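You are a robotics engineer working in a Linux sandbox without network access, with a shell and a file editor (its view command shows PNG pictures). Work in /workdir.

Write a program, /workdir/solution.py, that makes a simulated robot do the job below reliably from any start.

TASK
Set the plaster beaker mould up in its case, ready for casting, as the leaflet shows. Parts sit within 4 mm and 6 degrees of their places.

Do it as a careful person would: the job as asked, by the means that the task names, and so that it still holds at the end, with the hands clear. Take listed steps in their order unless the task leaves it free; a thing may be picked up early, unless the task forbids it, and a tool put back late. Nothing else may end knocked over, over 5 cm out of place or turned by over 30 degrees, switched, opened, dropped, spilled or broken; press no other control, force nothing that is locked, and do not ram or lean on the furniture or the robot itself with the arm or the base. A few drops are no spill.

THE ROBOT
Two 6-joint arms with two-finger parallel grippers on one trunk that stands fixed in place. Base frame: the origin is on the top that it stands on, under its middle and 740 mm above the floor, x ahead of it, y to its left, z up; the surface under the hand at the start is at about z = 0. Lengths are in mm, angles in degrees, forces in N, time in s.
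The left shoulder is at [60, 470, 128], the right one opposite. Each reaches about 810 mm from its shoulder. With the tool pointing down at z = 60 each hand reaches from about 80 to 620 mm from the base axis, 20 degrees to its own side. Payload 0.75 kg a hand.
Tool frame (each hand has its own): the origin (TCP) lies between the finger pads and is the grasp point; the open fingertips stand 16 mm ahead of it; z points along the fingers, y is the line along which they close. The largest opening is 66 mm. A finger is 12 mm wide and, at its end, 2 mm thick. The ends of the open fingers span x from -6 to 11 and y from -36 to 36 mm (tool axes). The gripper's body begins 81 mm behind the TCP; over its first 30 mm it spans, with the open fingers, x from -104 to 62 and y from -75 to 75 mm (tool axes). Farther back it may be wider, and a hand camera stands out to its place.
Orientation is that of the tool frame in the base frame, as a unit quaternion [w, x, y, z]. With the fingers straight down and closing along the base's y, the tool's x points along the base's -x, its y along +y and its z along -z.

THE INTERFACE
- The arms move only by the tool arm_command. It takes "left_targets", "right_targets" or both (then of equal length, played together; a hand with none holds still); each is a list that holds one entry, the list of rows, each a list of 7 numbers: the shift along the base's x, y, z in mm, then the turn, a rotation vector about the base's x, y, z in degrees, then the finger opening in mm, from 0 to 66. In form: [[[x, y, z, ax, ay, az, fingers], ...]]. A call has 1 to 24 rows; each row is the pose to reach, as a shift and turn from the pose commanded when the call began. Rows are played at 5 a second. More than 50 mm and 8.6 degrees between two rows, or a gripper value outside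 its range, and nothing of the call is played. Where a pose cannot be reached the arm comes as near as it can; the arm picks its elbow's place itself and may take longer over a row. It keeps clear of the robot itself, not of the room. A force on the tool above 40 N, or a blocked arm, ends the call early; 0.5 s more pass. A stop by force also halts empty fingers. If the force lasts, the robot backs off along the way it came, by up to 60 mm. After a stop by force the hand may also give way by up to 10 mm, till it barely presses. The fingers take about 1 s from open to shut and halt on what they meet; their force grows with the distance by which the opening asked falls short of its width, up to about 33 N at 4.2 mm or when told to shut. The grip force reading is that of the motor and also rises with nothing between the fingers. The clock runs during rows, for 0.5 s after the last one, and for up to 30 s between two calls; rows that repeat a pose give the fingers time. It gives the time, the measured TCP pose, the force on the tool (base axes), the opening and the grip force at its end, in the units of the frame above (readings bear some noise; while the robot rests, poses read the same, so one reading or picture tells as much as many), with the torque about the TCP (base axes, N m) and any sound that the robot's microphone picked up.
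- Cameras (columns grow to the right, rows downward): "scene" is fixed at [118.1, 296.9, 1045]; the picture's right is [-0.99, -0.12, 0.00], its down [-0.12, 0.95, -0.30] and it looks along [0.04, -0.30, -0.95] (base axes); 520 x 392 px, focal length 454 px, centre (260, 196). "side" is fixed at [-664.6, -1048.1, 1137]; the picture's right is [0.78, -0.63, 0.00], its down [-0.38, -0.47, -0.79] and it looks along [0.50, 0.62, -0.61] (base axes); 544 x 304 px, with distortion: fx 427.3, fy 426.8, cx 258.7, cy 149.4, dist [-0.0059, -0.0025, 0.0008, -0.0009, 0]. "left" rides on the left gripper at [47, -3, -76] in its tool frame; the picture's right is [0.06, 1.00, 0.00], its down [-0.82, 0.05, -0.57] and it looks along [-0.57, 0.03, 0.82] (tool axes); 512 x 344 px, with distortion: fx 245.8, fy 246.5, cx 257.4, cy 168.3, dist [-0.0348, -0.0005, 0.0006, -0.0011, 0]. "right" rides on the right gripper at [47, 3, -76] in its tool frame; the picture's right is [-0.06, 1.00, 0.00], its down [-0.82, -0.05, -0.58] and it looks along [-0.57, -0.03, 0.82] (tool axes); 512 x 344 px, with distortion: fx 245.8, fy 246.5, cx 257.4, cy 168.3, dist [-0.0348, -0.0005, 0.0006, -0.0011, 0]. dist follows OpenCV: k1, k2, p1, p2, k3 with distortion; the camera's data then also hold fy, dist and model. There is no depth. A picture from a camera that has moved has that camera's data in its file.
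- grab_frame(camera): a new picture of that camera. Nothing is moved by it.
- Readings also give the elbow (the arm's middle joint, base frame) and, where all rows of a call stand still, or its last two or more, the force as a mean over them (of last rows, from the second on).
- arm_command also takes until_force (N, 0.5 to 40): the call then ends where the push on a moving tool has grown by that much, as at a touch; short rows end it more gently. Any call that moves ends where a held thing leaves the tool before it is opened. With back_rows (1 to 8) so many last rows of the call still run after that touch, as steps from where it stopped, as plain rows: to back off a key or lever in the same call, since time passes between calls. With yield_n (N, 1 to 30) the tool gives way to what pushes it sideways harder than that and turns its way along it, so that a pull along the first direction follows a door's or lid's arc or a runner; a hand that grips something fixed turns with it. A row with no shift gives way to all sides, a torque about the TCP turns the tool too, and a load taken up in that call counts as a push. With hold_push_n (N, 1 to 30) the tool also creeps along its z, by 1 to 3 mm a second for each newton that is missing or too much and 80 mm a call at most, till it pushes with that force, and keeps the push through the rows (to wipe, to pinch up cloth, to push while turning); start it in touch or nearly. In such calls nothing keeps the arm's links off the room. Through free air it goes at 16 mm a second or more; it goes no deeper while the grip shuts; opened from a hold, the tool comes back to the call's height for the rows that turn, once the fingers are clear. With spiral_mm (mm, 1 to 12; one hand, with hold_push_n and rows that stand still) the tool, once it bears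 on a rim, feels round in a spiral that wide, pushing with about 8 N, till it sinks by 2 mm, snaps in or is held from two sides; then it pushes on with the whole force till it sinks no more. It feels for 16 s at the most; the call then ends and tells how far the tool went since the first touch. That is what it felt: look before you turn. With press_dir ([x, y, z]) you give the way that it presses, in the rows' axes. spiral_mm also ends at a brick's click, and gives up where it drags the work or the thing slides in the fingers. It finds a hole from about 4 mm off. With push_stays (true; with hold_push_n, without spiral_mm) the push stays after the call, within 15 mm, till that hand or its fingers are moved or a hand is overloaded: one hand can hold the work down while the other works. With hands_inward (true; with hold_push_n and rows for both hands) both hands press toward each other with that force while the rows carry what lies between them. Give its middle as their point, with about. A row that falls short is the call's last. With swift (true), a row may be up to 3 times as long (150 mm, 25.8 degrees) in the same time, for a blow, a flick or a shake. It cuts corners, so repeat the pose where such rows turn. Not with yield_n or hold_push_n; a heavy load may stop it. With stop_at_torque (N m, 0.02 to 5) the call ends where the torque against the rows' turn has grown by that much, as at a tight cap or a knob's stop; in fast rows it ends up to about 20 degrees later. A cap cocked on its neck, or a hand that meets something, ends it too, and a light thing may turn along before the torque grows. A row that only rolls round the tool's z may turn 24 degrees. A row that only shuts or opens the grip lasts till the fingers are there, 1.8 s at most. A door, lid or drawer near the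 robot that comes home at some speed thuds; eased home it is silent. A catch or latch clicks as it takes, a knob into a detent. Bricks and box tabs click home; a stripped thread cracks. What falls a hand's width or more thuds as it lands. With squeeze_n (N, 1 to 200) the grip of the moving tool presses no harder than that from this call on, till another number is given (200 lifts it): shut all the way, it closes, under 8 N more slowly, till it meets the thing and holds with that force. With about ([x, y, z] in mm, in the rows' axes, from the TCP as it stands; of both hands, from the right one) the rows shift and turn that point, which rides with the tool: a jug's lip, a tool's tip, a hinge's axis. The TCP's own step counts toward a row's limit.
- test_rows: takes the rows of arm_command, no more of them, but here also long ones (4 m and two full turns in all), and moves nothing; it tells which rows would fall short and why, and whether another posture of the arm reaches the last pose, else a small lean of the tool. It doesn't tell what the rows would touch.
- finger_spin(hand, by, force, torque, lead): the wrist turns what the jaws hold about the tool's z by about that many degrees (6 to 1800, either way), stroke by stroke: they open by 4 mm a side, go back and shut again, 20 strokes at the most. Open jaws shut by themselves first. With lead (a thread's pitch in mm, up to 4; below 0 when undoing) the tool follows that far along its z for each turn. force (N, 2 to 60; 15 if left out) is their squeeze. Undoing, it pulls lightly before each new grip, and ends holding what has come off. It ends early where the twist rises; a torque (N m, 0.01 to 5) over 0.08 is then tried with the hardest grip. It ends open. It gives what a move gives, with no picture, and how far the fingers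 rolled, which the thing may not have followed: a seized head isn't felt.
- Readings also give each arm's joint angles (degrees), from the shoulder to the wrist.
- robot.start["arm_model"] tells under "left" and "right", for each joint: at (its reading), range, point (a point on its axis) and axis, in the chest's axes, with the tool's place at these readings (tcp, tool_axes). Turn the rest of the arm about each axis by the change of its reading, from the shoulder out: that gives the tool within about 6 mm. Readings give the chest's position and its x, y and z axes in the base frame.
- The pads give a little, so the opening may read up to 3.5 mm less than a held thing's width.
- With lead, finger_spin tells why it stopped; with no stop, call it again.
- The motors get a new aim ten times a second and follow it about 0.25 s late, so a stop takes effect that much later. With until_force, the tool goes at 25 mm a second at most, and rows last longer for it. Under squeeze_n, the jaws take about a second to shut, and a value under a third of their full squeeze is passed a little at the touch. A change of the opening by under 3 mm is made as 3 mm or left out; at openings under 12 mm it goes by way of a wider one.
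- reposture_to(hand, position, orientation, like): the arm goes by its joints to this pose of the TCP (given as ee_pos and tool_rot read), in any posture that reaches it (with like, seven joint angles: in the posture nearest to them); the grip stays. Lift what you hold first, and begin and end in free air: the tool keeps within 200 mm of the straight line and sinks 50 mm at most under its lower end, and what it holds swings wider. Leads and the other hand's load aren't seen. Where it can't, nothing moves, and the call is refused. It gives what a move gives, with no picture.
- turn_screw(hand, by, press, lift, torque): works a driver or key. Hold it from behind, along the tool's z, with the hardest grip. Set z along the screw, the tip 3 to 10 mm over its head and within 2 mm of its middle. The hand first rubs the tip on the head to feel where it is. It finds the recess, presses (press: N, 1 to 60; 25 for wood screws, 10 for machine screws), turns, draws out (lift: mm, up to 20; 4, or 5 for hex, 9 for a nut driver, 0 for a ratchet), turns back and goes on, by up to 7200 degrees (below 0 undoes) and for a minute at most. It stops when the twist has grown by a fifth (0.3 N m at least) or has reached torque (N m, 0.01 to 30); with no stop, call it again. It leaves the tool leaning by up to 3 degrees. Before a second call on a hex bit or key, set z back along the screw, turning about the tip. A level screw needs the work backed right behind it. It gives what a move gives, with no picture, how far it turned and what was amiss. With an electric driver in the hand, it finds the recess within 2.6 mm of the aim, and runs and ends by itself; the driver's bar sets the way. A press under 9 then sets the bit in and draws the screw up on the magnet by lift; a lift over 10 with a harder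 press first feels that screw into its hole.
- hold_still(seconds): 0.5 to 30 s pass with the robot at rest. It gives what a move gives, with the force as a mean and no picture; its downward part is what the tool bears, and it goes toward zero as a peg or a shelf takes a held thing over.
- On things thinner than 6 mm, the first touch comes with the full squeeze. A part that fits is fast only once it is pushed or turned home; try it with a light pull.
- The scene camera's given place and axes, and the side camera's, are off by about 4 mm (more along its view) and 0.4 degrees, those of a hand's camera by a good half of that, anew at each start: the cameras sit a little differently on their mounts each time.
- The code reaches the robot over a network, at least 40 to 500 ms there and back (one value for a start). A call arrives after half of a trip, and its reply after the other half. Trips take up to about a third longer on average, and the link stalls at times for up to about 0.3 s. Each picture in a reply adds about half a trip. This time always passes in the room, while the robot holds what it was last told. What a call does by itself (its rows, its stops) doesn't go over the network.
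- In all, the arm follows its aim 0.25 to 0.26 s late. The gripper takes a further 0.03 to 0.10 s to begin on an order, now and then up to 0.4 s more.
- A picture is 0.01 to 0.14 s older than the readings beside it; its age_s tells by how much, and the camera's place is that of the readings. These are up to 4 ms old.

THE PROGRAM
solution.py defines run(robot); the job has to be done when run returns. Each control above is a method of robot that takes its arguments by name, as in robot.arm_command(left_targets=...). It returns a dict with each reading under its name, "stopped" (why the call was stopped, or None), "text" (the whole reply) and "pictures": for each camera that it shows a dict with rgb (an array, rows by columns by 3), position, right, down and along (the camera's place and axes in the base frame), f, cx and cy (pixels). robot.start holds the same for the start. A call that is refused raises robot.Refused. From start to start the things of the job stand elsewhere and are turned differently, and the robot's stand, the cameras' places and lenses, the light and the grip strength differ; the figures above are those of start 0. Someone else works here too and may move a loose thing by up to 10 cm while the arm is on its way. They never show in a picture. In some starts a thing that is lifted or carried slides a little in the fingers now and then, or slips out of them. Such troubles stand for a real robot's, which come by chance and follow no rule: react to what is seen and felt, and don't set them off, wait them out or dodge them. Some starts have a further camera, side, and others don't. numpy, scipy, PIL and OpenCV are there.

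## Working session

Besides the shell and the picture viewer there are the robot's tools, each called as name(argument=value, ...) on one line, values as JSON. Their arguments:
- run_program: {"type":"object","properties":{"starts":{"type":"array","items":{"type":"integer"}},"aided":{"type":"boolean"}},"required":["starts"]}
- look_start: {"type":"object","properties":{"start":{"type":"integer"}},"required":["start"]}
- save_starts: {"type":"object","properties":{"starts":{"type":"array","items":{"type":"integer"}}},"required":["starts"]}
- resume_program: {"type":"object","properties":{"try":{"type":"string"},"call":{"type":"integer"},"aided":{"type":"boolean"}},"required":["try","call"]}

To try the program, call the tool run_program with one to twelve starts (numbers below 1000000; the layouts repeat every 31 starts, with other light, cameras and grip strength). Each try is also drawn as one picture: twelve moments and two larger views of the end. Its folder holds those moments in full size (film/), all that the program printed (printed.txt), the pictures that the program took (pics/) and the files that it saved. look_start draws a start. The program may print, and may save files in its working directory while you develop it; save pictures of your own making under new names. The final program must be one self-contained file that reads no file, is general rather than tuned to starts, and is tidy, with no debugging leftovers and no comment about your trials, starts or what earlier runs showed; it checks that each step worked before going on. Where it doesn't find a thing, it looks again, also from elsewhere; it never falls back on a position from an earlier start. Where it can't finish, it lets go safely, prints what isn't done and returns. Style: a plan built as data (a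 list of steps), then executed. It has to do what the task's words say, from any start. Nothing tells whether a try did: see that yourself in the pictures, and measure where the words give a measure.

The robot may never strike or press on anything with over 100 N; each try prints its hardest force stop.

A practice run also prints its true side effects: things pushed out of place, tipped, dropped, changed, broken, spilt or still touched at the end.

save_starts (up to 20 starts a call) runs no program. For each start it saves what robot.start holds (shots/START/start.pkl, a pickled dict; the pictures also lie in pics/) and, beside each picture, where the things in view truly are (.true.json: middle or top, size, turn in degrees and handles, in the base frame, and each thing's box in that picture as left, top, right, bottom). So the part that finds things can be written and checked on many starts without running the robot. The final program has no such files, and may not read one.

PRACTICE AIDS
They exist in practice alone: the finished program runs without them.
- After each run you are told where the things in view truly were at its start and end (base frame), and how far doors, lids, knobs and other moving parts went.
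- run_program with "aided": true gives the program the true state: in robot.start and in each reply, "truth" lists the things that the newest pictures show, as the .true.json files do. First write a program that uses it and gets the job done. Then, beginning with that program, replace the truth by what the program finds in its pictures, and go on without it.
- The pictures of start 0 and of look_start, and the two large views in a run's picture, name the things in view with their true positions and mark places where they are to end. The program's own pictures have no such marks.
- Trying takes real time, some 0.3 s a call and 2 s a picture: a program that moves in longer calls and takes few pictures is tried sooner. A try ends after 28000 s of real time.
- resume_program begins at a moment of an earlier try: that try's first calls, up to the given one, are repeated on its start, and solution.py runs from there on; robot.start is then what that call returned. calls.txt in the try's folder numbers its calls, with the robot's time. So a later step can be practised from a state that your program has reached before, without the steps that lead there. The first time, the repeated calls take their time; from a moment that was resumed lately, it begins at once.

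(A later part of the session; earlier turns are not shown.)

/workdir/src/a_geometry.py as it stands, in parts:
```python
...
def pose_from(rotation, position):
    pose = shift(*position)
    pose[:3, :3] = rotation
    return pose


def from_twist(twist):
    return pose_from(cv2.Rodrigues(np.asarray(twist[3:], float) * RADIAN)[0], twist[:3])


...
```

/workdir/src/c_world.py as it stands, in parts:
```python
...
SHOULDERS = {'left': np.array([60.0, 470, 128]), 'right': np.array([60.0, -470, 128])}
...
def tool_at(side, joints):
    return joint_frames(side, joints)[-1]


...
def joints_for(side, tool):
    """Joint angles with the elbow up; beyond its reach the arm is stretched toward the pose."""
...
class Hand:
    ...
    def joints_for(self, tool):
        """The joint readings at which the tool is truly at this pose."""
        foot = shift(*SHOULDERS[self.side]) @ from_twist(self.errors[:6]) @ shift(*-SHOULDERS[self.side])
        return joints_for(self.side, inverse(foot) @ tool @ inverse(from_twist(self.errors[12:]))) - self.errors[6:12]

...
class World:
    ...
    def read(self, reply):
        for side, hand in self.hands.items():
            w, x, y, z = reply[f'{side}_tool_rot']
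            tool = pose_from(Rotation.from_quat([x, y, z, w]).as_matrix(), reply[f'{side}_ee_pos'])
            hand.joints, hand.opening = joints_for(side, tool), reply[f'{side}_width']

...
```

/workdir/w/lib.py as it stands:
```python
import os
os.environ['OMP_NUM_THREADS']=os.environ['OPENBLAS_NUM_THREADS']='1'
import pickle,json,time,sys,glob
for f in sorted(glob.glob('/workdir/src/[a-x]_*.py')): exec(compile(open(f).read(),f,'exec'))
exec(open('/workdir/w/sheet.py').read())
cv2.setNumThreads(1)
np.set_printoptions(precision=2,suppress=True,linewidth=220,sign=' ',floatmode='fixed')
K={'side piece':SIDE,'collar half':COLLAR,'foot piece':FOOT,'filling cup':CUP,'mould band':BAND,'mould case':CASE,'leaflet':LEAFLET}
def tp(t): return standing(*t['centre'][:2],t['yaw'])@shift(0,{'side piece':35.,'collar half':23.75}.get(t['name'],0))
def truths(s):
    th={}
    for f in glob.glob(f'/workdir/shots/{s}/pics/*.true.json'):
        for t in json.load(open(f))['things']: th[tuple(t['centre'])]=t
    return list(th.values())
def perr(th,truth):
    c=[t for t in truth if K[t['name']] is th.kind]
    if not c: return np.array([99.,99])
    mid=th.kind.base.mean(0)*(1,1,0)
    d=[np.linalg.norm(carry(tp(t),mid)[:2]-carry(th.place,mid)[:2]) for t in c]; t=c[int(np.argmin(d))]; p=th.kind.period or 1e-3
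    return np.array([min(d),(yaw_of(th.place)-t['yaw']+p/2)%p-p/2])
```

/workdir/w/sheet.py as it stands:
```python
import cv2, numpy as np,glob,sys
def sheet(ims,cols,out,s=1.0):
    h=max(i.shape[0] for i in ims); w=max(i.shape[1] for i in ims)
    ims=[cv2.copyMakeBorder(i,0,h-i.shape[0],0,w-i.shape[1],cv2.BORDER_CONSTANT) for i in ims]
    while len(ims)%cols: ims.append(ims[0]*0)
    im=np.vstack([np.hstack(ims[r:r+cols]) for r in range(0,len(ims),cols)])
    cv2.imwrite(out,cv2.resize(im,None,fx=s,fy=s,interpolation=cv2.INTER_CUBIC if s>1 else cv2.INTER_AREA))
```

```bash
cd /workdir && cut -c1-170 runs/011_start2/log.txt | head -150
```

```text
  5   14 STEP the foot piece into the recess
  6   14   pic1 scene 0.0s 
  6   14   find 3.1s missing []
  6   14   pic2 scene 0.3s ca1:212/79/100
  9   28   pic3 left 0.4s ca1:289/72/87
 11   34   pic4 left 0.1s ca1:242/78/100
 13   40   pic5 left 0.1s ca1:262/88/96
 15   46   pic6 left 0.1s ca1:229/82/72
 20   64   pic7 right 0.4s ca1:283/70/77 si7:38/83/19?
 23   71   pic8 right 0.1s ca1:253/72/92
 25   76   pic9 right 0.1s ca1:268/83/98
 28   84   pic10 right 0.1s ca1:287/72/93
 30   95   errors left [ 6.0 -1.2 -0.4 -0.2  0.6 -0.0 -0.6 -0.4  0.2  2.7  2.0  4.1]
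 30   95   errors right [ 6.0  0.2  0.6  0.3  0.5 -0.0 -0.3 -0.4 -0.1  0.9  1.5  2.5]
 30   95  transfer 0.5s left foot piece 4 at [ 291.2  261.3   13.0] tilt 0 to case
 32  101   pic11 left 0.3s fo4:179/75/100 | chg [-0.8  0.5 -0.0 -0.0  0.0  0.0] err [-0.6 -0.4  0.0 -0.0]
 33  103   slide miss [-0.6  0.7  0.4  0.2  0.1 -0.2] F [ 1.0 -1.4  4.9] w 66.0
 34  103   pic12 left 0.3s fo4:180/76/100 | chg [-0.0  0.1 -0.0 -0.0  0.0 -0.0] err [-0.6 -0.4  0.0 -0.0]
 37  108   trim  miss [ 0.1  0.6  1.9  0.1 -0.1  0.1]
 38  110   slide miss [-0.7  0.1 -0.8 -0.1  0.1 -0.2] F [ 2.2 -1.1  5.3] w 66.0
 41  115   trim  miss [-0.3  0.5  0.6 -0.1  0.2  0.4]
 42  117   fingers 0 -> 48.9 32.6
 44  120   slide miss [ 2.9 -1.3  2.0 -0.3 -0.4  0.4] F [ 0.6  0.3 -7.0] w 48.9
 45  120   pic13 left 0.3s fo4:197/78/98 | chg [-0.5 -0.6  0.1 -0.7  0.4  0.0] err [-0.0  0.3  0.0 -0.0]
 48  131   pic14 left 0.5s ca1:201/71/85 fo4:199/63/87 si6:26/19/42! | chg [ 0.1 -0.5  0.3 -0.4  0.5 -0.0] err [ 0.6  0.2  0.7 -0.0]
 49  134   slide miss [ 1.2  0.4  1.2  0.1 -0.2  0.3] F [ 1.2 -3.2  4.0] w 48.9
 50  134   pic15 left 0.4s ca1:189/46/79 fo4:203/61/74 | chg [ 0.2 -0.0 -0.1  0.1 -0.5 -0.0] err [ 0.8  0.0  0.6  0.0]
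 53  139   trim  miss [ 1.3 -0.6  5.0  0.2 -0.1 -0.3]
 54  141   slide miss [-0.1  0.4 -4.2  0.2  0.2 -0.1] F [-2.0  5.4  6.4] w 48.9
 55  141   pic16 left 0.3s ca1:187/48/80 fo4:204/61/70 | chg [ 0.1  0.1  0.1  0.3  0.1 -0.1] err [ 0.6  0.1  0.2 -0.0]
 56  144   slide miss [-0.1  0.3 -3.8  0.2  0.0  0.1] F [ 2.7 -4.2 10.7] w 48.9
 57  144   pic17 left 0.4s ca1:185/49/79 fo4:204/52/62 | chg [ 0.0  0.0 -0.0  0.1  0.3 -0.2] err [ 0.0  0.5  0.9 -0.0]
 58  146   fingers 62.4 -> 61.6 0.1
 59  149   slide miss [ 1.3  0.3  0.7  0.3  0.1  0.0] F [ 0.9  1.1 -5.5] w 61.9
 60  149   pic18 left 0.3s ca1:253/69/90 fo4:179/54/89 | chg [ 0.4 -0.6  1.2  0.2  0.1 -0.1] err [ 0.3  0.4  0.2  0.0]
 60  149  RELEASED off [ 0.4 -0.6  1.2  0.2  0.1 -0.1] lean 0.2
 62  157 STEP the near side piece into the case
 63  157   pic19 scene 0.2s ca1:189/77/100
 63  157  transfer 0.1s left side piece 5 at [ -5.6 147.2  45.4] tilt 0 to case
 67  170   pic20 left 0.4s si5:169/94/99 | chg [-0.9 -0.1  0.0 -0.0 -0.0  0.1] err [-0.9 -0.2 -0.5 -0.5]
 68  172   slide miss [-0.2  0.1 -0.2 -0.0  0.1  0.3] F [ 0.5 -1.0  4.9] w 40.9
 69  172   pic21 left 0.3s si5:190/90/98 | chg [-0.0  0.1  0.0 -0.0  0.0  0.0] err [-1.0 -0.1 -0.5 -0.5]
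 72  177   trim  miss [-0.4 -0.5  1.8 -0.1  0.1  0.0]
 73  180   slide miss [-0.3  1.8 -0.1  0.4 -0.1 -0.2] F [-0.8 -1.7  4.1] w 40.9
 76  184   trim  miss [ 0.6 -0.1  1.4 -0.1 -0.2  0.3]
 77  186   fingers 0 -> 22.6 33.0
 79  190   slide miss [ 0.8  1.1  0.3 -0.1  0.1  0.2] F [ 0.4 -0.6 -7.7] w 22.5
 80  190   pic22 left 0.3s si5:229/78/88 | chg [ 0.1 -0.6  0.2 -0.6  0.1  0.0] err [-0.7  0.0  0.1 -0.5]
 84  204   pic23 left 0.3s ca1:114/70/99 si5:231/86/72 | chg [ 0.0 -0.4  0.1 -0.2  0.1  0.1] err [ 0.6  0.1  0.7  0.2]
 85  207   slide miss [ 1.4  0.6  0.1  0.3  0.2 -0.1] F [ 1.0 -1.9  3.3] w 22.5
 86  207   pic24 left 0.4s ca1:110/76/99 si5:231/86/73 | chg [ 0.1 -0.2  0.1 -0.1 -0.0  0.0] err [ 1.0  0.4  0.5  0.1]
 89  212   trim  miss [ 0.5  0.5  1.9  0.1  0.1  0.3]
 90  214   slide miss [-0.8 -0.9  1.3 -0.2 -0.2 -0.2] F [ 1.6 -3.3  3.1] w 22.5
 91  214   pic25 left 0.4s ca1:101/73/98 si5:231/87/73 | chg [ 0.1 -0.0 -0.1 -0.1 -0.1  0.1] err [ 0.9  0.1  0.2  0.0]
 92  218   slide miss [ 0.1 -0.1 -3.7  0.1  0.0  0.2] F [ 1.8 -2.3  9.9] w 22.5
 93  218   pic26 left 0.3s ca1:85/59/98 si5:231/91/69 | chg [ 0.2 -0.1 -0.1 -0.3  0.2  0.0] err [ 1.1 -0.1 -0.1 -0.2]
 94  220   fingers 33.4 -> 33.5 0.0
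 95  223   slide miss [ 0.2  0.9 -2.2  0.4 -0.1  0.2] F [-6.2 16.3 -5.3] w 33.5
 96  223   pic27 left 0.4s ca1:162/85/98 si5:166/84/97 | chg [-0.6  0.1  1.4 -0.4  0.1  0.0] err [ 0.7  0.5 -0.2  0.0]
 96  223  RELEASED off [-0.6  0.1  1.4 -0.4  0.1  0.0] lean 0.4
 98  231 STEP the right side piece into the case
 99  231   pic28 scene 0.1s ca1:185/76/100
 99  231  transfer 0.0s right side piece 6 at [443.7 -61.4  45.4] tilt 8 to case
102  239   pic29 right 0.3s ca1:69/60/30 si6:182/88/97 | chg [ 0.8 -0.3  0.0 -0.0  0.0  0.0] err [ 1.6  0.8 -0.6  0.0]
103  241   slide miss [ 3.6  1.0  0.8  0.4 -0.3 -0.1] F [ 12.1  14.1   1.7] w 41.0
104  241   pic30 right 0.3s ca1:58/66/23 si6:227/83/99 | chg [-0.1 -0.2  0.0 -0.0 -0.0 -0.1] err [ 1.6  0.6 -0.6 -0.1]
107  246   trim  miss [ 1.3 -1.7  0.5 -0.3  0.3 -0.2]
108  249   slide miss [ 1.1 -1.2 -3.5 -0.2  0.2 -0.1] F [ 0.4  0.9  2.9] w 41.0
109  250   slide miss [ 0.3  0.8  2.4  0.3 -0.2 -0.1] F [-10.5 -10.0  -2.4] w 41.0
112  255   trim  miss [ 0.2 -0.2  2.7  0.2 -0.3  0.0]
113  257   fingers 0 -> 22.7 32.8
115  261   slide miss [ 0.7  1.0  4.9  0.3 -0.2 -0.3] F [ 0.5 -0.2 -6.8] w 22.6
116  261   pic31 right 0.4s ca1:26/100/-41! si6:308/60/94 | chg [ 0.7 -0.0 -0.0 -0.8 -0.4 -0.6] err [ 1.5 -0.6  0.3 -0.4]
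120  275   pic32 right 0.5s ca1:115/80/96 si6:307/68/82 | chg [-0.3  0.6 -0.0  0.0  0.3 -0.2] err [-0.4 -0.8  0.4 -0.2]
121  278   slide miss [-0.7 -0.4 -0.7 -0.2  0.3 -0.0] F [ 1.0  1.6  1.8] w 22.6
122  278   pic33 right 0.4s ca1:121/77/95 si6:305/74/83 | chg [-0.1  0.1 -0.0 -0.1 -0.1 -0.0] err [-0.1 -0.3  0.2 -0.0]
125  283   trim  miss [-0.8 -0.4  2.1 -0.3  0.2  0.1]
126  285   slide miss [ 0.2  0.6  0.1  0.1 -0.1  0.0] F [ 0.4  1.9  2.3] w 22.6
127  285   pic34 right 0.4s ca1:115/71/95 si6:305/78/84 | chg [-0.1  0.1  0.0 -0.0  0.0 -0.0] err [ 0.3  0.0  0.4 -0.1]
128  289   slide miss [-0.0 -0.5 -3.3 -0.2  0.1 -0.0] F [  1.7   3.7  14.9] w 22.5
129  289   pic35 right 0.4s ca1:93/67/98 si6:305/73/79 | chg [-0.1 -0.0 -0.2 -0.4 -0.1 -0.0] err [-0.0 -0.7 -0.5 -0.1]
130  291   fingers 33.4 -> 33.5 0.0
131  294   slide miss [-0.2  0.4 -2.9 -0.1  0.3 -0.2] F [ 0.6  1.9 -5.2] w 33.5
132  294   pic36 right 0.5s ca1:123/86/95 si6:186/83/96 | chg [-0.2 -0.7  0.8 -0.1 -0.1 -0.1] err [ 0.1 -0.4 -0.8 -0.1]
132  294  RELEASED off [-0.2 -0.7  0.8 -0.1 -0.1 -0.1] lean 0.1
134  305 STEP the far side piece into the case
135  305   pic37 scene 0.2s ca1:159/78/100
135  305  transfer 0.1s left side piece 7 at [ 166.6  157.6   45.4] tilt 8 to case
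138  314   pic38 left 0.4s ca1:54/80/53 si7:182/89/93 | chg [-0.2  0.1  0.0 -0.0  0.0  0.0] err [ 0.1 -0.2 -0.5  0.2]
139  316   slide miss [-2.3  1.0 -0.5  0.2  0.1 -0.1] F [ 1.2 -1.3  4.7] w 41.5
140  316   pic39 left 0.4s ca1:46/86/40 si7:195/89/93 | chg [ 0.2 -0.0  0.0 -0.0  0.0  0.0] err [ 0.3 -0.3 -0.5  0.3]
143  321   trim  miss [-0.7  0.1  1.1 -0.0 -0.1 -0.2]
144  324   slide miss [ 1.3 -0.4 -0.0 -0.1 -0.0 -0.1] F [ 1.0 -0.3  4.4] w 41.5
147  328   trim  miss [ 1.3  0.7  2.0  0.1  0.1  0.0]
148  331   fingers 0 -> 22.7 32.4
150  334   slide miss [ 1.6 -0.8  2.5 -0.8 -0.1  0.3] F [ 0.7  0.4 -8.1] w 22.6
151  334   pic40 left 0.3s ca1:41/97/22 si7:241/93/73 | chg [ 0.1 -0.5 -0.4 -0.8  0.0  0.4] err [ 1.0  0.0 -0.4 -0.6]
154  345   pic41 left 0.5s ca1:25/98/99 si7:241/86/72 | chg [ 0.3  0.2 -0.2  0.2 -0.1  0.1] err [-0.2 -0.8 -0.5  0.3]
155  348   slide miss [ 1.7 -1.1  1.8 -0.6 -0.4  0.1] F [ 11.1 -18.3   2.1] w 22.6
156  348   pic42 left 0.4s ca1:25/100/98 si7:241/88/72 | chg [ 0.1 -0.4  0.1 -0.1  0.0  0.0] err [-0.5 -0.6 -0.5 -0.1]
159  353   trim  miss [ 0.1  0.2  1.7  0.0  0.1  0.0]
160  356   slide miss [-0.0 -0.2  2.0  0.0 -0.0 -0.2] F [ 3.1 -5.6  3.1] w 22.6
161  356   pic43 left 0.5s ca1:26/100/100 si7:241/90/72 | chg [-0.2 -0.1 -0.1 -0.1  0.0  0.0] err [ 0.1 -0.1  0.3  0.2]
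162  359   slide miss [-0.6  0.4 -3.3  0.5  0.2 -0.1] F [ 4.8 -6.6  9.8] w 22.6
163  359   pic44 left 0.4s ca1:33/100/100 si7:242/92/72 | chg [ 0.2  0.0  0.1 -0.1 -0.2  0.0] err [-0.2 -0.8 -0.2  0.3]
164  362   fingers 33.4 -> 33.6 0.0
165  364   slide miss [ 2.0  0.5 -2.7  0.1  0.1  0.0] F [-8.1 17.6 -6.4] w 33.6
166  364   pic45 left 0.5s ca1:78/92/95 si7:191/87/90 | chg [-0.3 -0.4  0.3 -0.3 -0.2  0.2] err [-0.0 -0.1 -1.3  0.2]
166  364  RELEASED off [-0.3 -0.4  0.3 -0.3 -0.2  0.2] lean 0.4
168  375 STEP the left side piece into the case
169  375   pic46 scene 0.2s ca1:132/79/100
169  375  transfer 0.0s left side piece 8 at [ 315.1  123.0   45.4] tilt 0 to case
172  382   pic47 left 0.3s ca1:53/33/32? si8:207/93/93 | chg [-0.1 -0.1  0.0 -0.0 -0.0  0.0] err [ 0.5 -0.2 -0.5 -0.4]
173  385   slide miss [ 0.4  0.4 -0.6  0.2 -0.2  0.1] F [ 0.9 -2.1  4.6] w 41.6
174  385   pic48 left 0.5s ca1:54/57/29 si8:191/88/97 | chg [ 0.1 -0.2  0.0 -0.0  0.0  0.1] err [ 0.7 -0.4 -0.5 -0.3]
177  390   trim  miss [ 1.4 -0.7  2.3 -0.1 -0.3  0.2]
178  393   slide miss [ 0.9  0.3 -0.0  0.1 -0.2  0.2] F [ 0.0  0.0  4.6] w 41.6
179  394   trim  miss [-0.0  0.2  0.5  0.2 -0.1  0.0]
180  396   fingers 0 -> 22.5 32.9
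182  400   slide miss [ 0.9 -0.9  2.6 -0.2 -0.2  0.1] F [-0.6  0.7 -7.4] w 22.4
183  400   pic49 left 0.4s ca1:56/53/12? si8:225/91/86 | chg [ 0.4 -0.6 -0.3 -1.0  0.1 -0.5] err [ 0.9 -0.0 -0.3  0.2]
187  418   pic50 left 0.5s si8:224/69/73 | chg [-0.9 -0.2  0.3 -0.6  0.7 -0.0] err [-1.3  0.0  0.7 -0.1]
188  422   slide miss [ 0.2 -0.9  0.9 -0.5  0.1 -0.4] F [ 1.2 -2.3  3.5] w 22.2
189  422   pic51 left 0.5s ca1:26/100/99 si8:222/73/73 | chg [-0.1 -0.2  0.0 -0.4  0.2  0.2] err [-1.8  0.3  1.4  0.5]
192  427   trim  miss [ 2.8 -4.3  4.8 -1.3 -0.8 -0.1]
193  429   slide miss [-1.3  2.5 -3.4  0.8  0.2  0.5] F [  6.2 -11.5  14.2] w 22.2
194  429   pic52 left 0.5s ca1:27/100/97 si8:276/75/73 | chg [-0.2 -0.0  0.2 -0.0  0.5 -0.2] err [-0.8 -0.1  1.0  0.3]
195  433   slide miss [-1.5  0.9 -4.8  0.5  0.3 -0.0] F [ 1.4 -2.4  5.2] w 22.2
196  433   pic53 left 0.7s ca1:27/100/94 si8:223/74/77 | chg [ 0.5 -0.0 -0.1  0.4 -0.6  0.1] err [-0.8  0.1  1.1  0.5]
197  436   fingers 33.4 -> 33.2 0.0
198  438   slide miss [-1.4 -1.4 -3.2 -0.2  0.6  0.2] F [-1.4  0.9 -6.8] w 33.2
199  438   pic54 left 0.8s ca1:68/99/88 si8:185/90/94 | chg [ 0.3 -0.5  1.2  0.1  0.4 -0.5] err [-1.3 -0.4 -0.4  0.5]
199  438  RELEASED off [ 0.4 -0.5  1.2  0.1  0.4 -0.5] lean 0.4
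201  450 STEP the near collar half onto the keys
202  450   pic55 scene 0.2s ca1:132/77/100
202  450  transfer 0.0s right collar half 10 at [  92.2 -128.2   12.0] tilt 0 to case
205  460   pic56 right 0.4s co10:177/97/89 | chg [ 0.1  0.4  0.0 -0.0  0.0 -0.3] err [-0.1 -0.2 -0.0  0.2]
206  463   slide miss [ 0.0 -0.7 -0.9 -0.2 -0.1 -0.1] F [ 0.6  1.3  4.1] w 47.5
207  463   pic57 right 0.4s co10:166/97/94 | chg [ 0.2 -0.1  0.0 -0.0  0.0  0.0] err [ 0.1 -0.3  0.0  0.2]
210  468   trim  miss [ 0.8  1.0  1.9  0.4  0.1  0.2]
211  470   slide miss [-0.9 -0.9  0.1 -0.1  0.0  0.2] F [-0.7 -0.2  3.9] w 47.5
212  472   trim  miss [ 0.2 -0.2  0.6  0.0 -0.1 -0.0]
213  474   fingers 0 -> 27.5 33.5
215  477   slide miss [ 0.5  1.2  1.6  0.5  0.1 -0.2] F [ 0.6 -0.2 -7.2] w 27.5
216  477   pic58 right 0.2s co10:125/81/92 | chg [ 0.4 -0.9 -0.1 -0.0  0.4 -1.1] err [-0.1  0.6  0.5 -0.7]
219  485   pic59 right 0.3s ca1:52/100/99 co10:128/90/80 | chg [-0.0 -0.0  0.0  0.1  0.2  0.1] err [ 0.3  0.2  0.1  0.3]
220  488   slide miss [-0.7  0.1 -0.2 -0.3  0.2  0.2] F [ 0.3  1.4  2.8] w 27.5
221  488   pic60 right 0.3s ca1:25/100/100 co10:128/94/78 | chg [ 0.0 -0.1  0.2  0.1 -0.1 -0.1] err [ 0.5  0.8  0.1 -0.3]
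224  493   trim  miss [-0.5  0.2  3.5  0.2  0.0  0.2]
225  496   slide miss [ 0.3 -0.9 -1.4 -0.2 -0.2 -0.3] F [  3.5   5.1  11.1] w 27.5
```

View /workdir/runs/011_start2/film.png

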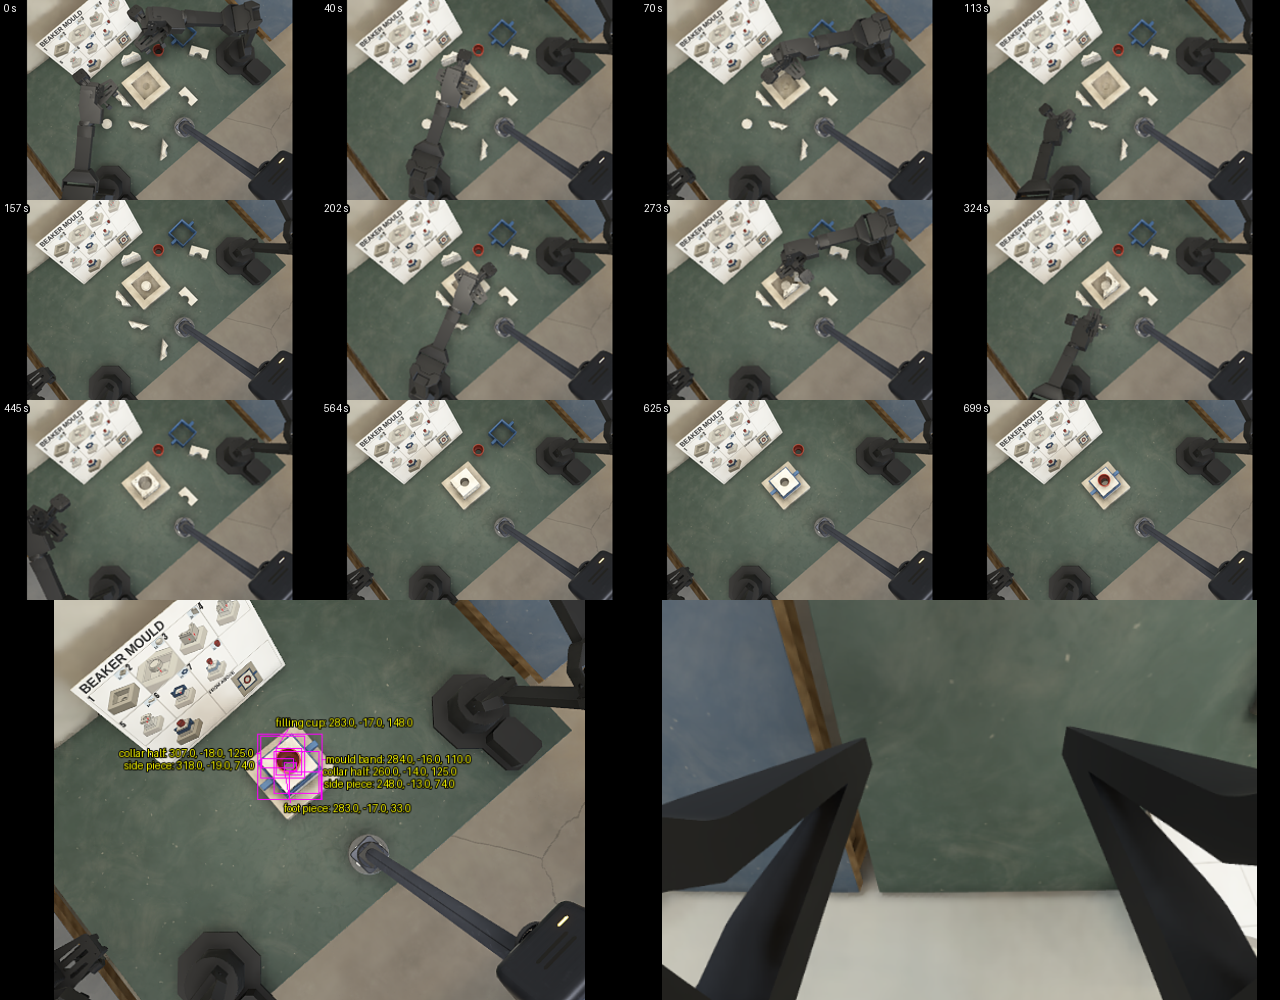

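```bash
cd /workdir && cut -c1-150 runs/011_start2/log.txt | tail -n +151 | grep -v "scene" | head -80; cat > w/ovs.py <<'E'
import sys; exec(open('/workdir/w/sheet.py').read())
d=glob.glob('/workdir/runs/'+sys.argv[1]+'*')[0]; ims=[cv2.imread(f'{d}/ov{int(n):03d}.jpg') for n in sys.argv[2:]]
c=1 if len(ims)==1 else 2 if len(ims)<=4 else 3
sheet(ims,c,'/workdir/w/a.png',{1:1,2:.75,3:.52}[c])
E
python w/ovs.py 011 12 15 22 24 51 54 60 76 85
```

```text
226  496   pic61 right 0.3s ca1:25/100/100 co10:128/97/77 | chg [ 0.0 -0.1  0.1  0.1  0.6 -0.1] err [ 1.0  0.3  0.4 -0.1]
227  498   slide miss [-0.1 -0.2 -3.2 -0.0  0.1 -0.1] F [  3.6   6.3  16.2] w 27.5
228  498   pic62 right 0.3s ca1:25/100/100 co10:129/95/77 | chg [ 0.1 -0.0  0.1  0.2 -0.1 -0.0] err [ 1.1  0.2  0.3 -0.1]
229  500   fingers 39.3 -> 39.5 0.0
230  503   slide miss [ 1.0 -0.6  0.8 -0.0 -0.3 -0.1] F [ -4.9 -13.0  -6.3] w 39.5
231  503   pic63 right 0.4s ca1:61/100/99 fo4:39/41/-10? co10:151/99/96 | chg [-0.7 -0.3  1.3 -0.2  0.6 -0.1] err [ 0.8  0.2 -0.0 -0.1]
231  503  RELEASED off [-0.7 -0.3  1.3 -0.2  0.6 -0.1] lean 0.6
233  511 STEP the far collar half onto the keys
234  511  transfer 0.0s right collar half 9 at [ 212.9 -340.9   12.0] tilt 0 to case
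236  515   pic65 right 0.3s co9:162/98/100 | chg [-0.5  0.6  0.0 -0.0 -0.0  0.1] err [-0.7  1.1 -0.1 -0.4]
237  518   slide miss [-0.0 -0.3 -0.4 -0.3  0.2 -0.3] F [-0.4  0.0  6.0] w 47.5
238  518   pic66 right 0.3s co9:161/97/100 | chg [-0.1  0.1  0.0 -0.0 -0.0 -0.0] err [-0.8  1.1 -0.1 -0.4]
241  523   trim  miss [-0.0 -0.3  1.2 -0.1  0.1  0.2]
242  525   slide miss [-0.1  0.1  0.2 -0.2 -0.0  0.1] F [-0.2  0.4  4.7] w 47.5
242  525   trim  miss [-0.1  0.1  0.2 -0.2 -0.0  0.1]
243  527   fingers 0 -> 27.4 32.6
245  531   slide miss [-0.1 -0.0 -0.2  0.0  0.2  0.2] F [ 0.9  1.4 -8.7] w 27.4
246  531   pic67 right 0.2s co9:125/87/92 | chg [-0.1 -0.6  0.0 -0.0 -0.5  0.8] err [-0.8  0.6  0.1  0.3]
249  540   pic68 right 0.3s co9:125/95/87 | chg [-0.3 -0.3  0.2  0.5  0.4  0.5] err [-1.7 -0.5 -0.2  0.1]
250  543   slide miss [ 0.6  0.3  1.6  0.5 -0.4 -0.1] F [  8.7  15.9   2.6] w 27.4
251  543   pic69 right 0.3s ca1:26/100/95 co9:124/97/87 | chg [ 0.2 -0.0 -0.6  0.0 -0.6 -0.3] err [-0.5 -0.1 -0.7 -0.3]
253  546   trim  miss [ 0.1 -0.1  2.0 -0.3  0.2  0.1]
254  549   slide miss [ 0.1 -0.2 -1.0 -0.4 -0.2  0.0] F [  5.1   8.7  16.1] w 27.3
255  549   pic70 right 0.3s ca1:28/100/98 co9:125/97/85 | chg [ 0.1  0.2 -0.1  0.0  0.0  0.0] err [-1.1 -0.6 -0.3 -0.2]
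256  551   slide miss [ 0.1 -0.2 -2.8 -0.2  0.1 -0.1] F [  4.7   7.6  17.8] w 27.3
257  551   pic71 right 0.3s ca1:28/100/95 co9:125/100/84 | chg [-0.0  0.1  0.1  0.2  0.1  0.0] err [-0.9 -0.6 -0.4 -0.2]
258  553   fingers 39.3 -> 39.3 0.0
259  556   slide miss [ 1.6 -1.6 -0.7 -0.2 -0.1 -0.3] F [ -7.5 -14.8  -5.7] w 39.3
260  556   pic72 right 0.5s ca1:31/100/88 fo4:43/24/-2! co9:153/97/94 | chg [ 0.9  0.3  0.3 -0.2 -0.7 -0.1] err [-0.6 -0.5 -0.9 -0.1]
260  556  RELEASED off [ 0.9  0.2  0.3 -0.2 -0.7 -0.1] lean 0.8
262  564 STEP the band onto the shoulders
263  564  transfer 0.1s right band 2 at [ 347.4 -355.7   16.0] tilt 0 to case
265  570   pic74 right 0.2s ba2:209/67/78 | chg [-0.2  0.2  0.0  0.0 -0.0 -0.0] err [-0.1  0.9 -0.1 -0.3]
266  572   slide miss [ 0.2  1.2  0.3 -0.0 -0.1  0.1] F [ 1.1  0.9  5.5] w 33.3
267  572   pic75 right 0.1s ba2:199/70/77 | chg [-0.4 -0.0  0.0  0.0 -0.0 -0.0] err [-0.5  0.9 -0.1 -0.4]
270  577   trim  miss [-1.0  0.2  3.0 -0.1  0.4 -0.0]
271  579   slide miss [ 0.3 -0.4  0.1 -0.1  0.3  0.0] F [ 1.0  1.0  3.9] w 33.3
274  584   trim  miss [ 0.7  0.2  0.7 -0.1  0.1  0.0]
275  586   fingers 0 -> 13.2 32.6
277  589   slide miss [-1.9 -1.1 -2.1 -0.0  0.8  0.3] F [ 0.6 -0.2 -8.3] w 13.2
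278  589   pic76 right 0.3s ba2:133/62/69 | chg [-0.1 -0.1  0.5 -0.2 -0.5 -0.1] err [-0.8  0.9  0.6  0.2]
281  599   pic77 right 0.3s ca1:105/96/71 ba2:132/62/64 | chg [ 0.2 -0.1 -0.2  0.3 -0.4  0.1] err [-0.5 -0.5  1.6 -0.0]
282  602   slide miss [ 0.3  0.6  3.8  0.2 -0.2 -0.0] F [-0.8 -0.6  2.2] w 13.2
283  602   pic78 right 0.4s ca1:101/96/70 ba2:118/64/91 | chg [-0.0  0.1 -1.0  0.2  0.9  0.0] err [-0.6  0.1  0.2 -0.0]
286  607   trim  miss [-0.9  0.3  5.7  0.9 -0.5  0.1]
287  609   slide miss [ 0.1 -1.0 -1.4 -0.3  0.2  0.0] F [ 1.9  1.0  3.3] w 13.2
288  609   pic79 right 0.3s ca1:105/95/68 ba2:120/68/90 | chg [ 0.1  0.1 -0.2  0.1 -0.0  0.0] err [-0.9  0.2  0.0 -0.1]
289  613   slide miss [-1.5  0.3 -3.8 -0.0  0.1 -0.2] F [-1.2  0.2  6.1] w 13.3
290  613   pic80 right 0.3s ca1:111/91/61 ba2:82/60/87 co9:72/41/58? | chg [ 0.1  0.3  0.8 -0.2 -0.2  0.1] err [-1.1 -0.8 -0.1 -0.8]
291  615   fingers 25 -> 25.3 0.1
292  618   slide miss [-0.3  0.3 -2.2 -0.0  0.1 -0.1] F [ 1.0  0.5 -6.1] w 25.3
293  618   pic81 right 0.3s ca1:106/91/68 ba2:112/78/79 | chg [ 1.8 -0.6  1.0 -0.0  0.2  0.6] err [ 0.7  0.3 -0.7 -0.4]
293  618  RELEASED off [ 1.8 -0.6  1.0 -0.0  0.2  0.6] lean 0.2
295  625 STEP the filling cup into the collar
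296  625  transfer 0.4s right filling cup 3 at [ 368.8 -193.1   25.0] tilt 0 to case
298  631   pic83 right 0.1s ca1:47/56/38 fi3:233/94/94 | chg [-0.3  0.2  0.0  0.0  0.0  0.5] err [-0.2 -0.1 -0.0 -0.0]
299  634   slide miss [ 0.1  0.5  1.3 -0.1 -0.1 -0.0] F [ 1.1  0.3  3.5] w 65.8
300  634   pic84 right 0.1s ca1:48/56/22 fi3:271/94/93 | chg [-0.1 -0.1  0.0  0.0  0.0 -0.2] err [-0.4 -0.2 -0.0 -0.0]
303  638   trim  miss [ 0.1  0.4  1.8 -0.1 -0.1  0.1]
304  641   slide miss [-0.3 -0.2 -0.5 -0.2  0.0  0.0] F [ 0.5  0.4  4.8] w 65.8
307  645   trim  miss [ 0.4  0.2  0.6 -0.0 -0.1  0.0]
308  648   fingers 0 -> 53.7 10.2
310  652   slide miss [ 0.2  0.1  0.2 -0.1  0.1 -0.0] F [-0.4 -0.6 -6.5] w 53.7
311  652   pic85 right 0.4s ca1:47/62/15? fi3:335/84/88 | chg [-0.1 -0.3  0.0 -0.1  0.2  0.1] err [-0.5 -0.4 -0.2  0.0]
315  668   pic86 right 0.5s ca1:43/100/99 fi3:333/74/83 | chg [ 0.4 -0.1  4.1  0.1  1.1 -0.2] err [-0.0  0.7 -0.5  0.0]
316  671   slide miss [ 0.0  0.6  0.0 -0.0  0.2  0.4] F [  7.0  17.3   3.7] w 52.3
317  671   pic87 right 0.4s ca1:29/100/100 fi3:335/75/80 | chg [-0.2 -0.1 -0.0  0.1  0.6  0.2] err [-0.2  0.6 -0.4  0.0]
320  676   trim  miss [ 1.0  2.0 -0.6 -0.1  0.1  0.3]
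321  678   slide miss [-0.6 -1.3 -4.6 -0.7  0.4 -0.1] F [  6.6  15.2   5.9] w 52.3
322  678   pic88 right 0.5s ca1:29/100/99 fi3:334/78/78 | chg [ 0.1 -0.2 -0.1 -0.1 -0.1  0.2] err [-0.6 -0.0  0.0  0.0]
323  681   slide miss [-0.4 -1.2 -2.6 -0.4  0.3  0.1] F [  7.7  15.8   5.0] w 52.3
324  681   pic89 right 0.5s ca1:31/100/94 fi3:335/79/76 | chg [ 0.2  0.0 -0.2 -0.0 -0.1  0.2] err [-0.0 -0.4 -0.0 -0.0]
325  684   fingers 66 -> 66.0 0.0
326  686   slide miss [-0.5 -1.6 -0.7 -0.4  0.0 -0.1] F [ -6.7 -15.5  -7.5] w 66.0
327  686   pic90 right 0.4s ca1:58/100/98 fi3:238/91/83 fo4:44/18/-1! | chg [ 0.3 -0.1  0.2 -0.0 -0.1  0.3] err [ 0.3 -0.1 -0.3 -0.0]
327  686  RELEASED off [ 0.3 -0.1  0.2 -0.0 -0.1  0.3] lean 0.1
330  699 END
```

View /workdir/w/a.png

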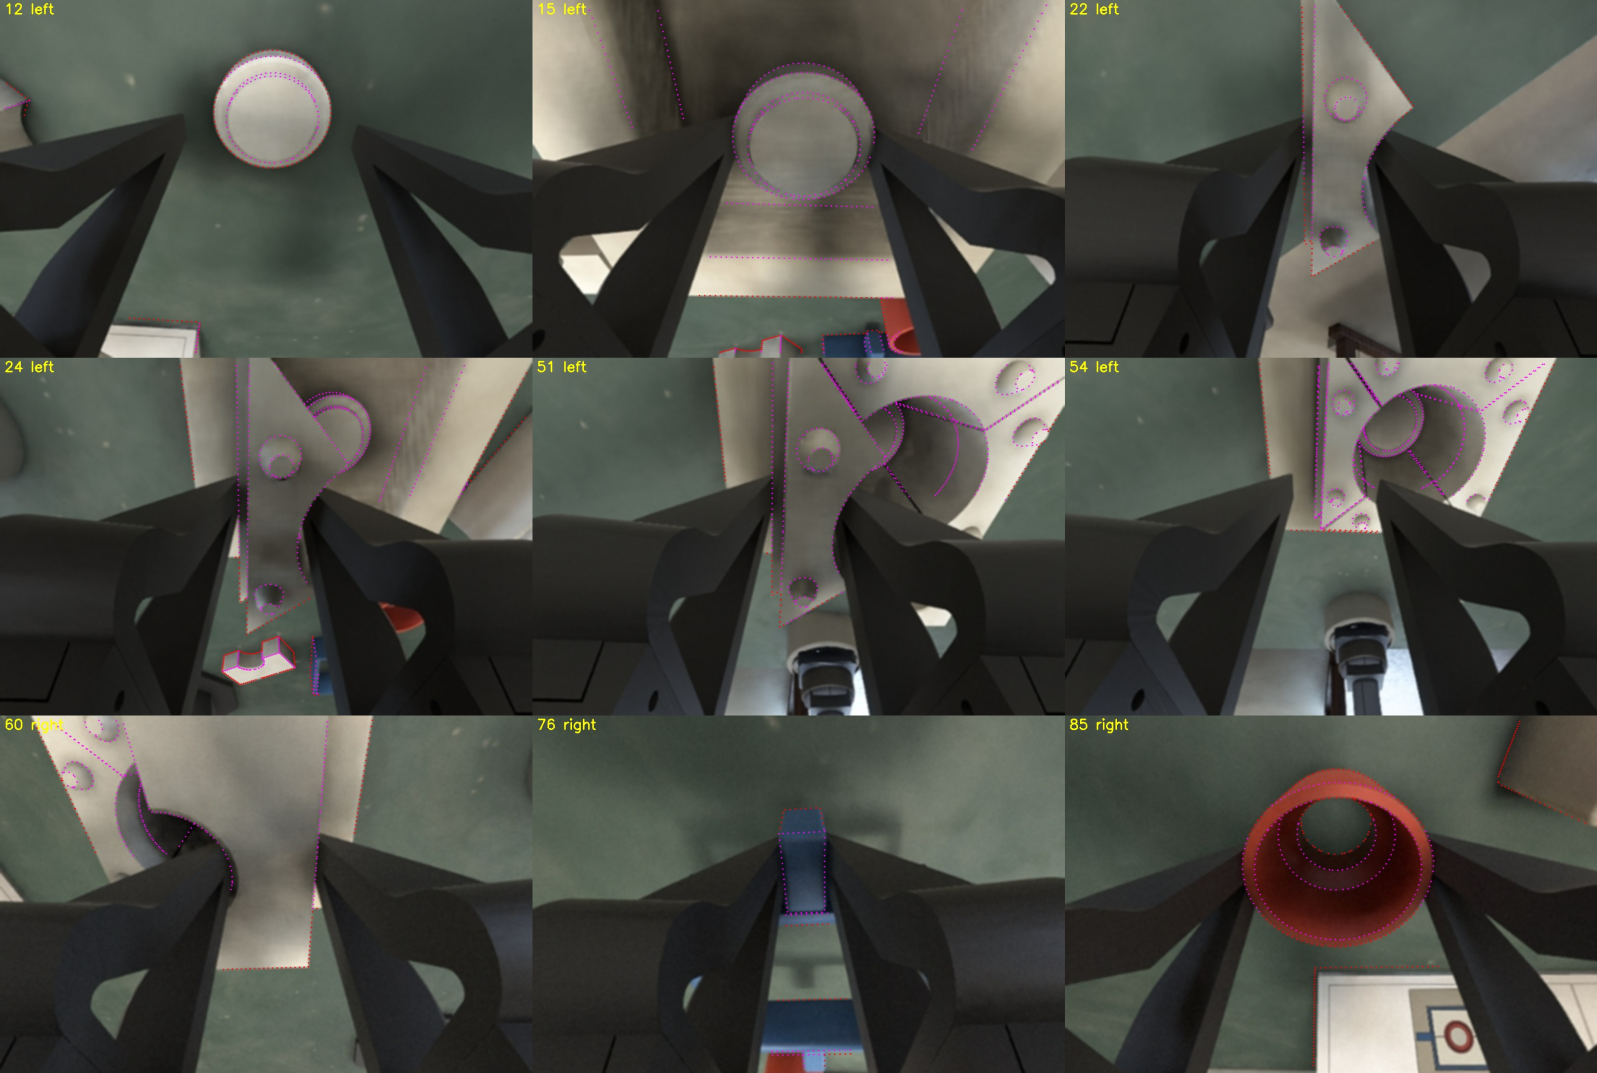

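```bash
cd /workdir && cat > w/t21.py <<'E'
exec(open('w/lib.py').read())
def trace(d):
    st,rec=pickle.load(open(glob.glob(f'runs/{d}*')[0]+'/rec.pkl','rb')); cmd={}; out=[]
    def q(r,s):
        w,x,y,z=r[s+'_tool_rot']; return joints_for(s,pose_from(Rotation.from_quat([x,y,z,w]).as_matrix(),r[s+'_ee_pos']))
    last={s:q(st,s) for s in SHOULDERS}
    for i,(n,kw,r) in enumerate(rec):
        if n=='reposture_to':
            w,x,y,z=kw['orientation']; cmd[kw['hand']]=pose_from(Rotation.from_quat([x,y,z,w]).as_matrix(),kw['position']); last[kw['hand']]=q(r,kw['hand'])
        if n=='arm_command':
            s='left' if 'left_targets' in kw else 'right'; rows=kw[s+'_targets'][0]; c0=cmd[s]
            cs=[joints_for(s,pose_from(from_twist(np.r_[0,0,0,row[3:6]])[:3,:3]@c0[:3,:3],c0[:3,3]+row[:3])) for row in rows]
            cmd[s]=tool_at(s,cs[-1]); out.append(dict(i=i+1,s=s,t=r['time'],c0=joints_for(s,c0),cs=np.array(cs),q0=last[s],q=q(r,s),j=np.array(r[s+'_joint angles']),w=r[s+'_width'])); last[s]=q(r,s)
    return out
if __name__=='__main__':
  for o in trace(sys.argv[1]):
    if int(sys.argv[2])<=o['i']<=int(sys.argv[3]): print(o['i'],len(o['cs']),'dc',o['cs'][-1]-o['c0'],'dq',o['q']-o['q0'],'lag',o['q']-o['cs'][-1])
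E
python w/t21.py 011 33 56; python w/t21.py 011 282 287; python - <<'E'
import pickle
st,rec=pickle.load(open('/workdir/runs/011_start2/rec.pkl','rb'))
print(rec[36][2]['text']); print(rec[33][2]['truth'])
E
```

```text
33 7 dc [ 0.13  2.73  1.91  0.43 -4.50 -0.00] dq [ 0.05  2.89  1.85  0.07 -4.74 -0.18] lag [ 0.08 -0.01 -0.10 -0.29  0.05  0.25]
35 4 dc [ 0.01  0.00 -0.00 -0.33  0.41  0.40] dq [-0.02  0.03  0.09  0.00  0.20 -0.03] lag [ 0.04  0.02 -0.01  0.04 -0.16 -0.17]
36 4 dc [ 0.00 -0.00  0.00  0.30 -0.39  0.18] dq [ 0.02  0.15  0.01  0.40 -0.16  0.12] lag [ 0.06  0.17  0.00  0.14  0.07 -0.23]
37 4 dc [-0.00 -0.00  0.00 -0.30 -0.09  0.07] dq [-0.02  0.05 -0.05 -0.52 -0.07  0.30] lag [ 0.04  0.22 -0.05 -0.08  0.08 -0.01]
38 8 dc [ 0.02  2.88  1.75  0.38 -4.41 -0.59] dq [ 0.01  2.60  1.54  0.41 -4.24 -0.59] lag [ 0.02 -0.05 -0.26 -0.05  0.26 -0.00]
39 4 dc [ 0.01 -0.00  0.00 -0.24  0.55  0.67] dq [-0.08  0.17  0.13  0.00  0.18  0.03] lag [-0.07  0.12 -0.12  0.20 -0.11 -0.64]
40 4 dc [ 0.00  0.00  0.00 -0.16 -0.71  0.28] dq [-0.02 -0.01  0.01  0.10 -0.25  0.15] lag [-0.09  0.11 -0.11  0.46  0.35 -0.77]
41 4 dc [ 0.00 -0.00  0.00 -0.00 -0.12  0.15] dq [-0.05 -0.04  0.04 -0.01 -0.32  0.19] lag [-0.14  0.07 -0.07  0.46  0.15 -0.73]
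42 5 dc [ 0.00  0.00  0.00  0.00  0.00  0.00] dq [-0.01 -0.01  0.02 -0.22 -0.00  0.25] lag [-0.15  0.06 -0.05  0.23  0.14 -0.47]
43 4 dc [ 0.00  0.00  0.00  0.00  0.00  0.00] dq [ 0.00  0.00  0.00  0.00  0.00  0.00] lag [-0.15  0.06 -0.05  0.23  0.14 -0.47]
44 8 dc [-0.34 -5.08 -2.24 -0.22  5.35  0.29] dq [-0.23 -3.15 -1.49 -0.06  5.13  0.24] lag [-0.04  1.98  0.69  0.40 -0.07 -0.52]
46 24 dc [-13.73  19.26 -54.84   0.37  36.91  41.54] dq [-13.65  17.41 -54.50   0.09  36.63  41.62] lag [ 0.04  0.14  1.03  0.12 -0.35 -0.44]
47 18 dc [ -9.85  16.70 -12.80  -0.08  -6.66  31.34] dq [ -9.79  19.55 -14.11  -0.07  -5.87  31.71] lag [ 0.10  2.99 -0.27  0.13  0.44 -0.08]
49 9 dc [ 0.22  3.89  6.93  0.46 -8.76 -0.92] dq [ 0.09  1.19  7.16  0.19 -9.01 -0.45] lag [-0.03  0.29 -0.04 -0.14  0.18  0.40]
51 4 dc [ 0.00  0.00 -0.00  0.30  0.34 -0.37] dq [-0.02  0.04  0.42  0.15 -0.18 -0.54] lag [-0.05  0.34  0.38 -0.29 -0.33  0.23]
52 4 dc [-0.03 -0.00  0.00  0.15 -0.89  0.47] dq [ 0.07  0.12 -0.15  0.46 -0.54  0.20] lag [ 0.05  0.46  0.23  0.02  0.02 -0.04]
53 4 dc [-0.08  0.00 -0.00 -0.58  0.52 -0.38] dq [-0.04  0.09 -0.01 -0.49  0.59 -0.32] lag [ 0.10  0.56  0.21  0.10  0.09  0.02]
54 6 dc [ 0.00  0.65  0.95 -0.00 -1.08  0.00] dq [-0.04  0.06  0.45  0.08 -0.73 -0.20] lag [ 0.07 -0.04 -0.28  0.18  0.44 -0.18]
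56 7 dc [ 0.00  0.05  0.72 -0.00 -1.07 -0.00] dq [ 0.09  0.06  0.77 -0.16 -1.12  0.25] lag [ 0.16 -0.03 -0.24  0.02  0.39  0.07]
282 7 dc [-0.35  2.50  3.41 -0.31 -3.88  0.18] dq [-0.04  0.38  3.90 -0.27 -4.32  0.13] lag [ 0.32  0.28  0.34 -0.04  0.10  0.03]
284 4 dc [-0.12  0.00  0.00  0.35 -0.32 -0.24] dq [-0.25  0.02 -0.04  0.15 -0.27 -0.27] lag [ 0.19  0.29  0.30 -0.25  0.15  0.01]
285 4 dc [ 0.36  0.00  0.00 -0.00  0.69  0.14] dq [ 0.01 -0.03  0.08  0.29  0.10  0.14] lag [-0.16  0.26  0.38  0.04 -0.44  0.01]
286 4 dc [-0.00  0.00  0.00 -0.19 -0.73  0.00] dq [ 0.03  0.13 -0.04 -0.26 -0.13  0.06] lag [-0.13  0.39  0.34 -0.02  0.16  0.07]
287 6 dc [-0.00  0.28  1.06  0.00 -1.12 -0.00] dq [ 0.06  0.00  0.93 -0.01 -1.29  0.10] lag [-0.07  0.11  0.21 -0.03 -0.01  0.17]
time: 108.1
left_ee_pos: [290.6, 253.8, 49.0]
left_tool_rot: [0.001, -0.057, 0.998, -0.024]
left_force: [0.3, -1.7, 2.3]
left_mean force: [0.98, -2.11, 3.56]
left_ft_torque: [0.17, 0.19, -0.07]
left_width: 66.0
left_finger_force: 0.1
left_joint angles: [42.0, 1.5, 0.0, 124.9, 2.4, 51.7, 47.0]
left_elbow: [109.9, 425.0, 426.1]
right_ee_pos: [251.5, -501.3, 301.9]
right_tool_rot: [0.003, 0.003, 1.0, 0.001]
right_force: [6.5, -0.6, 4.1]
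right_mean force: [6.77, -0.53, 4.32]
right_ft_torque: [-0.11, -0.27, -0.04]
right_width: 66.0
right_finger_force: 0.0
right_joint angles: [-9.4, -29.5, 0.0, 103.4, 0.1, 105.7, -9.1]
right_elbow: [-34.1, -454.1, 419.1]
left joints allow a turn about the tool's z of: [220.0, -120.0]
chest position: [-0.1, -0.1, 127.9]
chest axes: [[1.0, 0.0, 0.0], [0.0, 1.0, 0.0], [0.0, 0.0, 1.0]]
[{'name': 'foot piece', 'centre': [292.0, 260.0, 13.0], 'size': [50.0, 50.0, 26.0], 'yaw': 106.0, 'tilt': 0, 'foot_top_z': [0.0, 26.0]}, {'name': 'side piece', 'centre': [443.0, -63.0, 46.0], 'size': [103.0, 33.0, 91.0], 'yaw': -112.0, 'tilt': 0, 'foot_top_z': [0.0, 91.0]}, {'name': 'side piece', 'centre': [167.0, 156.0, 46.0], 'size': [103.0, 33.0, 91.0], 'yaw': 30.0, 'tilt': 0, 'foot_top_z': [0.0, 91.0]}, {'name': 'side piece', 'centre': [-5.0, 146.0, 46.0], 'size': [103.0, 33.0, 91.0], 'yaw': 127.0, 'tilt': 0, 'foot_top_z': [0.0, 91.0]}, {'name': 'side piece', 'centre': [315.0, 121.0, 46.0], 'size': [103.0, 33.0, 91.0], 'yaw': -4.0, 'tilt': 0, 'foot_top_z': [0.0, 91.0]}, {'name': 'collar half', 'centre': [92.0, -129.0, 12.0], 'size': [95.0, 47.0, 24.0], 'yaw': -3.0, 'tilt': 0, 'foot_top_z': [0.0, 24.0]}, {'name': 'collar half', 'centre': [212.0, -343.0, 12.0], 'size': [95.0, 47.0, 24.0], 'yaw': 28.0, 'tilt': 0, 'foot_top_z': [0.0, 24.0]}, {'name': 'mould band', 'centre': [347.0, -358.0, 16.0], 'size': [168.0, 108.0, 32.0], 'yaw': -89.0, 'tilt': 0, 'foot_top_z': [0.0, 32.0]}, {'name': 'filling cup', 'centre': [368.0, -195.0, 25.0], 'size': [57.0, 57.0, 50.0], 'yaw': 85.0, 'tilt': 0, 'foot_top_z': [0.0, 50.0]}, {'name': 'mould case', 'centre': [283.0, -17.0, 31.0], 'size': [176.0, 176.0, 62.0], 'yaw': -96.0, 'tilt': 0, 'foot_top_z': [0.0, 62.0]}, {'name': 'leaflet', 'centre': [615.0, -12.0, 133.0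], 'size': [420.0, 193.0, 265.0], 'yaw': -93.0, 'tilt': 0, 'foot_top_z': [0.0, 265.0]}]
```

```bash
cd /workdir && cat > w/t22.py <<'E'
import sys; a=sys.argv; __name__='x'; exec(open('w/t21.py').read())
for o in trace(a[1]):
    if int(a[2])<=o['i']<=int(a[3]):
        print(o['i'],'w',o['w'],' '.join('(%.0f %.0f %.0f)'%tuple(tool_at(o['s'],c)[:3,3]) for c in o['cs'][::3]),'end',tool_at(o['s'],o['q'])[:3,3])
E
python w/t22.py 011 310 316; python w/t22.py 011 183 188; python - <<'E'
exec(open('/workdir/w/lib.py').read())
import sys; __name__='x'; exec(open('/workdir/w/t21.py').read())
T=trace('011'); A=[];B=[]
for p,o in zip(T,T[1:]):
    if len(o['cs'])==4 and abs(o['cs'][-1]-o['c0']).max()>.01: A.append(o['q']-o['q0'])
A=np.array(A); print(len(A),A.mean(0),A.std(0))
E
```

```text
310 w 53.7 (374 -187 60) (373 -187 79) (373 -187 88) end [ 369.20 -192.20   67.10]
312 w 53.2 (373 -187 88) (376 -184 120) (375 -185 193) (368 -192 245) (369 -189 234) (369 -184 235) (367 -176 236) (364 -164 237) end [ 361.50 -156.80  230.90]
313 w 52.3 (360 -149 238) (354 -132 239) (347 -114 240) (338 -95 240) (327 -77 240) (316 -61 239) (305 -46 239) (295 -33 238) end [289.00 -27.90 230.50]
314 w 52.3 (286 -24 237) (279 -17 236) (276 -14 235) (274 -16 245) (275 -13 226) end [277.30 -10.70 202.10]
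316 w 52.3 (277 -14 226) (278 -14 209) (279 -14 200) end [278.40 -11.60 176.00]
184 w 22.4 (314 106 118) (310 116 152) (292 140 218) (281 155 249) (280 155 249) (277 153 249) (276 148 249) (273 146 249) end [ 272.90  143.30  229.70]
185 w 22.2 (269 143 249) (264 140 249) (259 137 249) (254 134 249) (249 131 250) (244 128 250) (240 126 250) (236 124 250) end [ 236.80  121.10  232.60]
186 w 22.2 (234 122 250) (233 122 250) (236 114 233) (258 73 206) (278 35 171) (280 32 167) end [ 279.90   36.10  159.10]
188 w 22.2 (279 33 167) (276 20 160) (275 19 142) (275 19 139) end [ 276.50   19.40  135.70]
74 [-0.00  0.04  0.07 -0.00 -0.08  0.03] [ 0.17  0.13  0.16  0.24  0.30  0.29]
```

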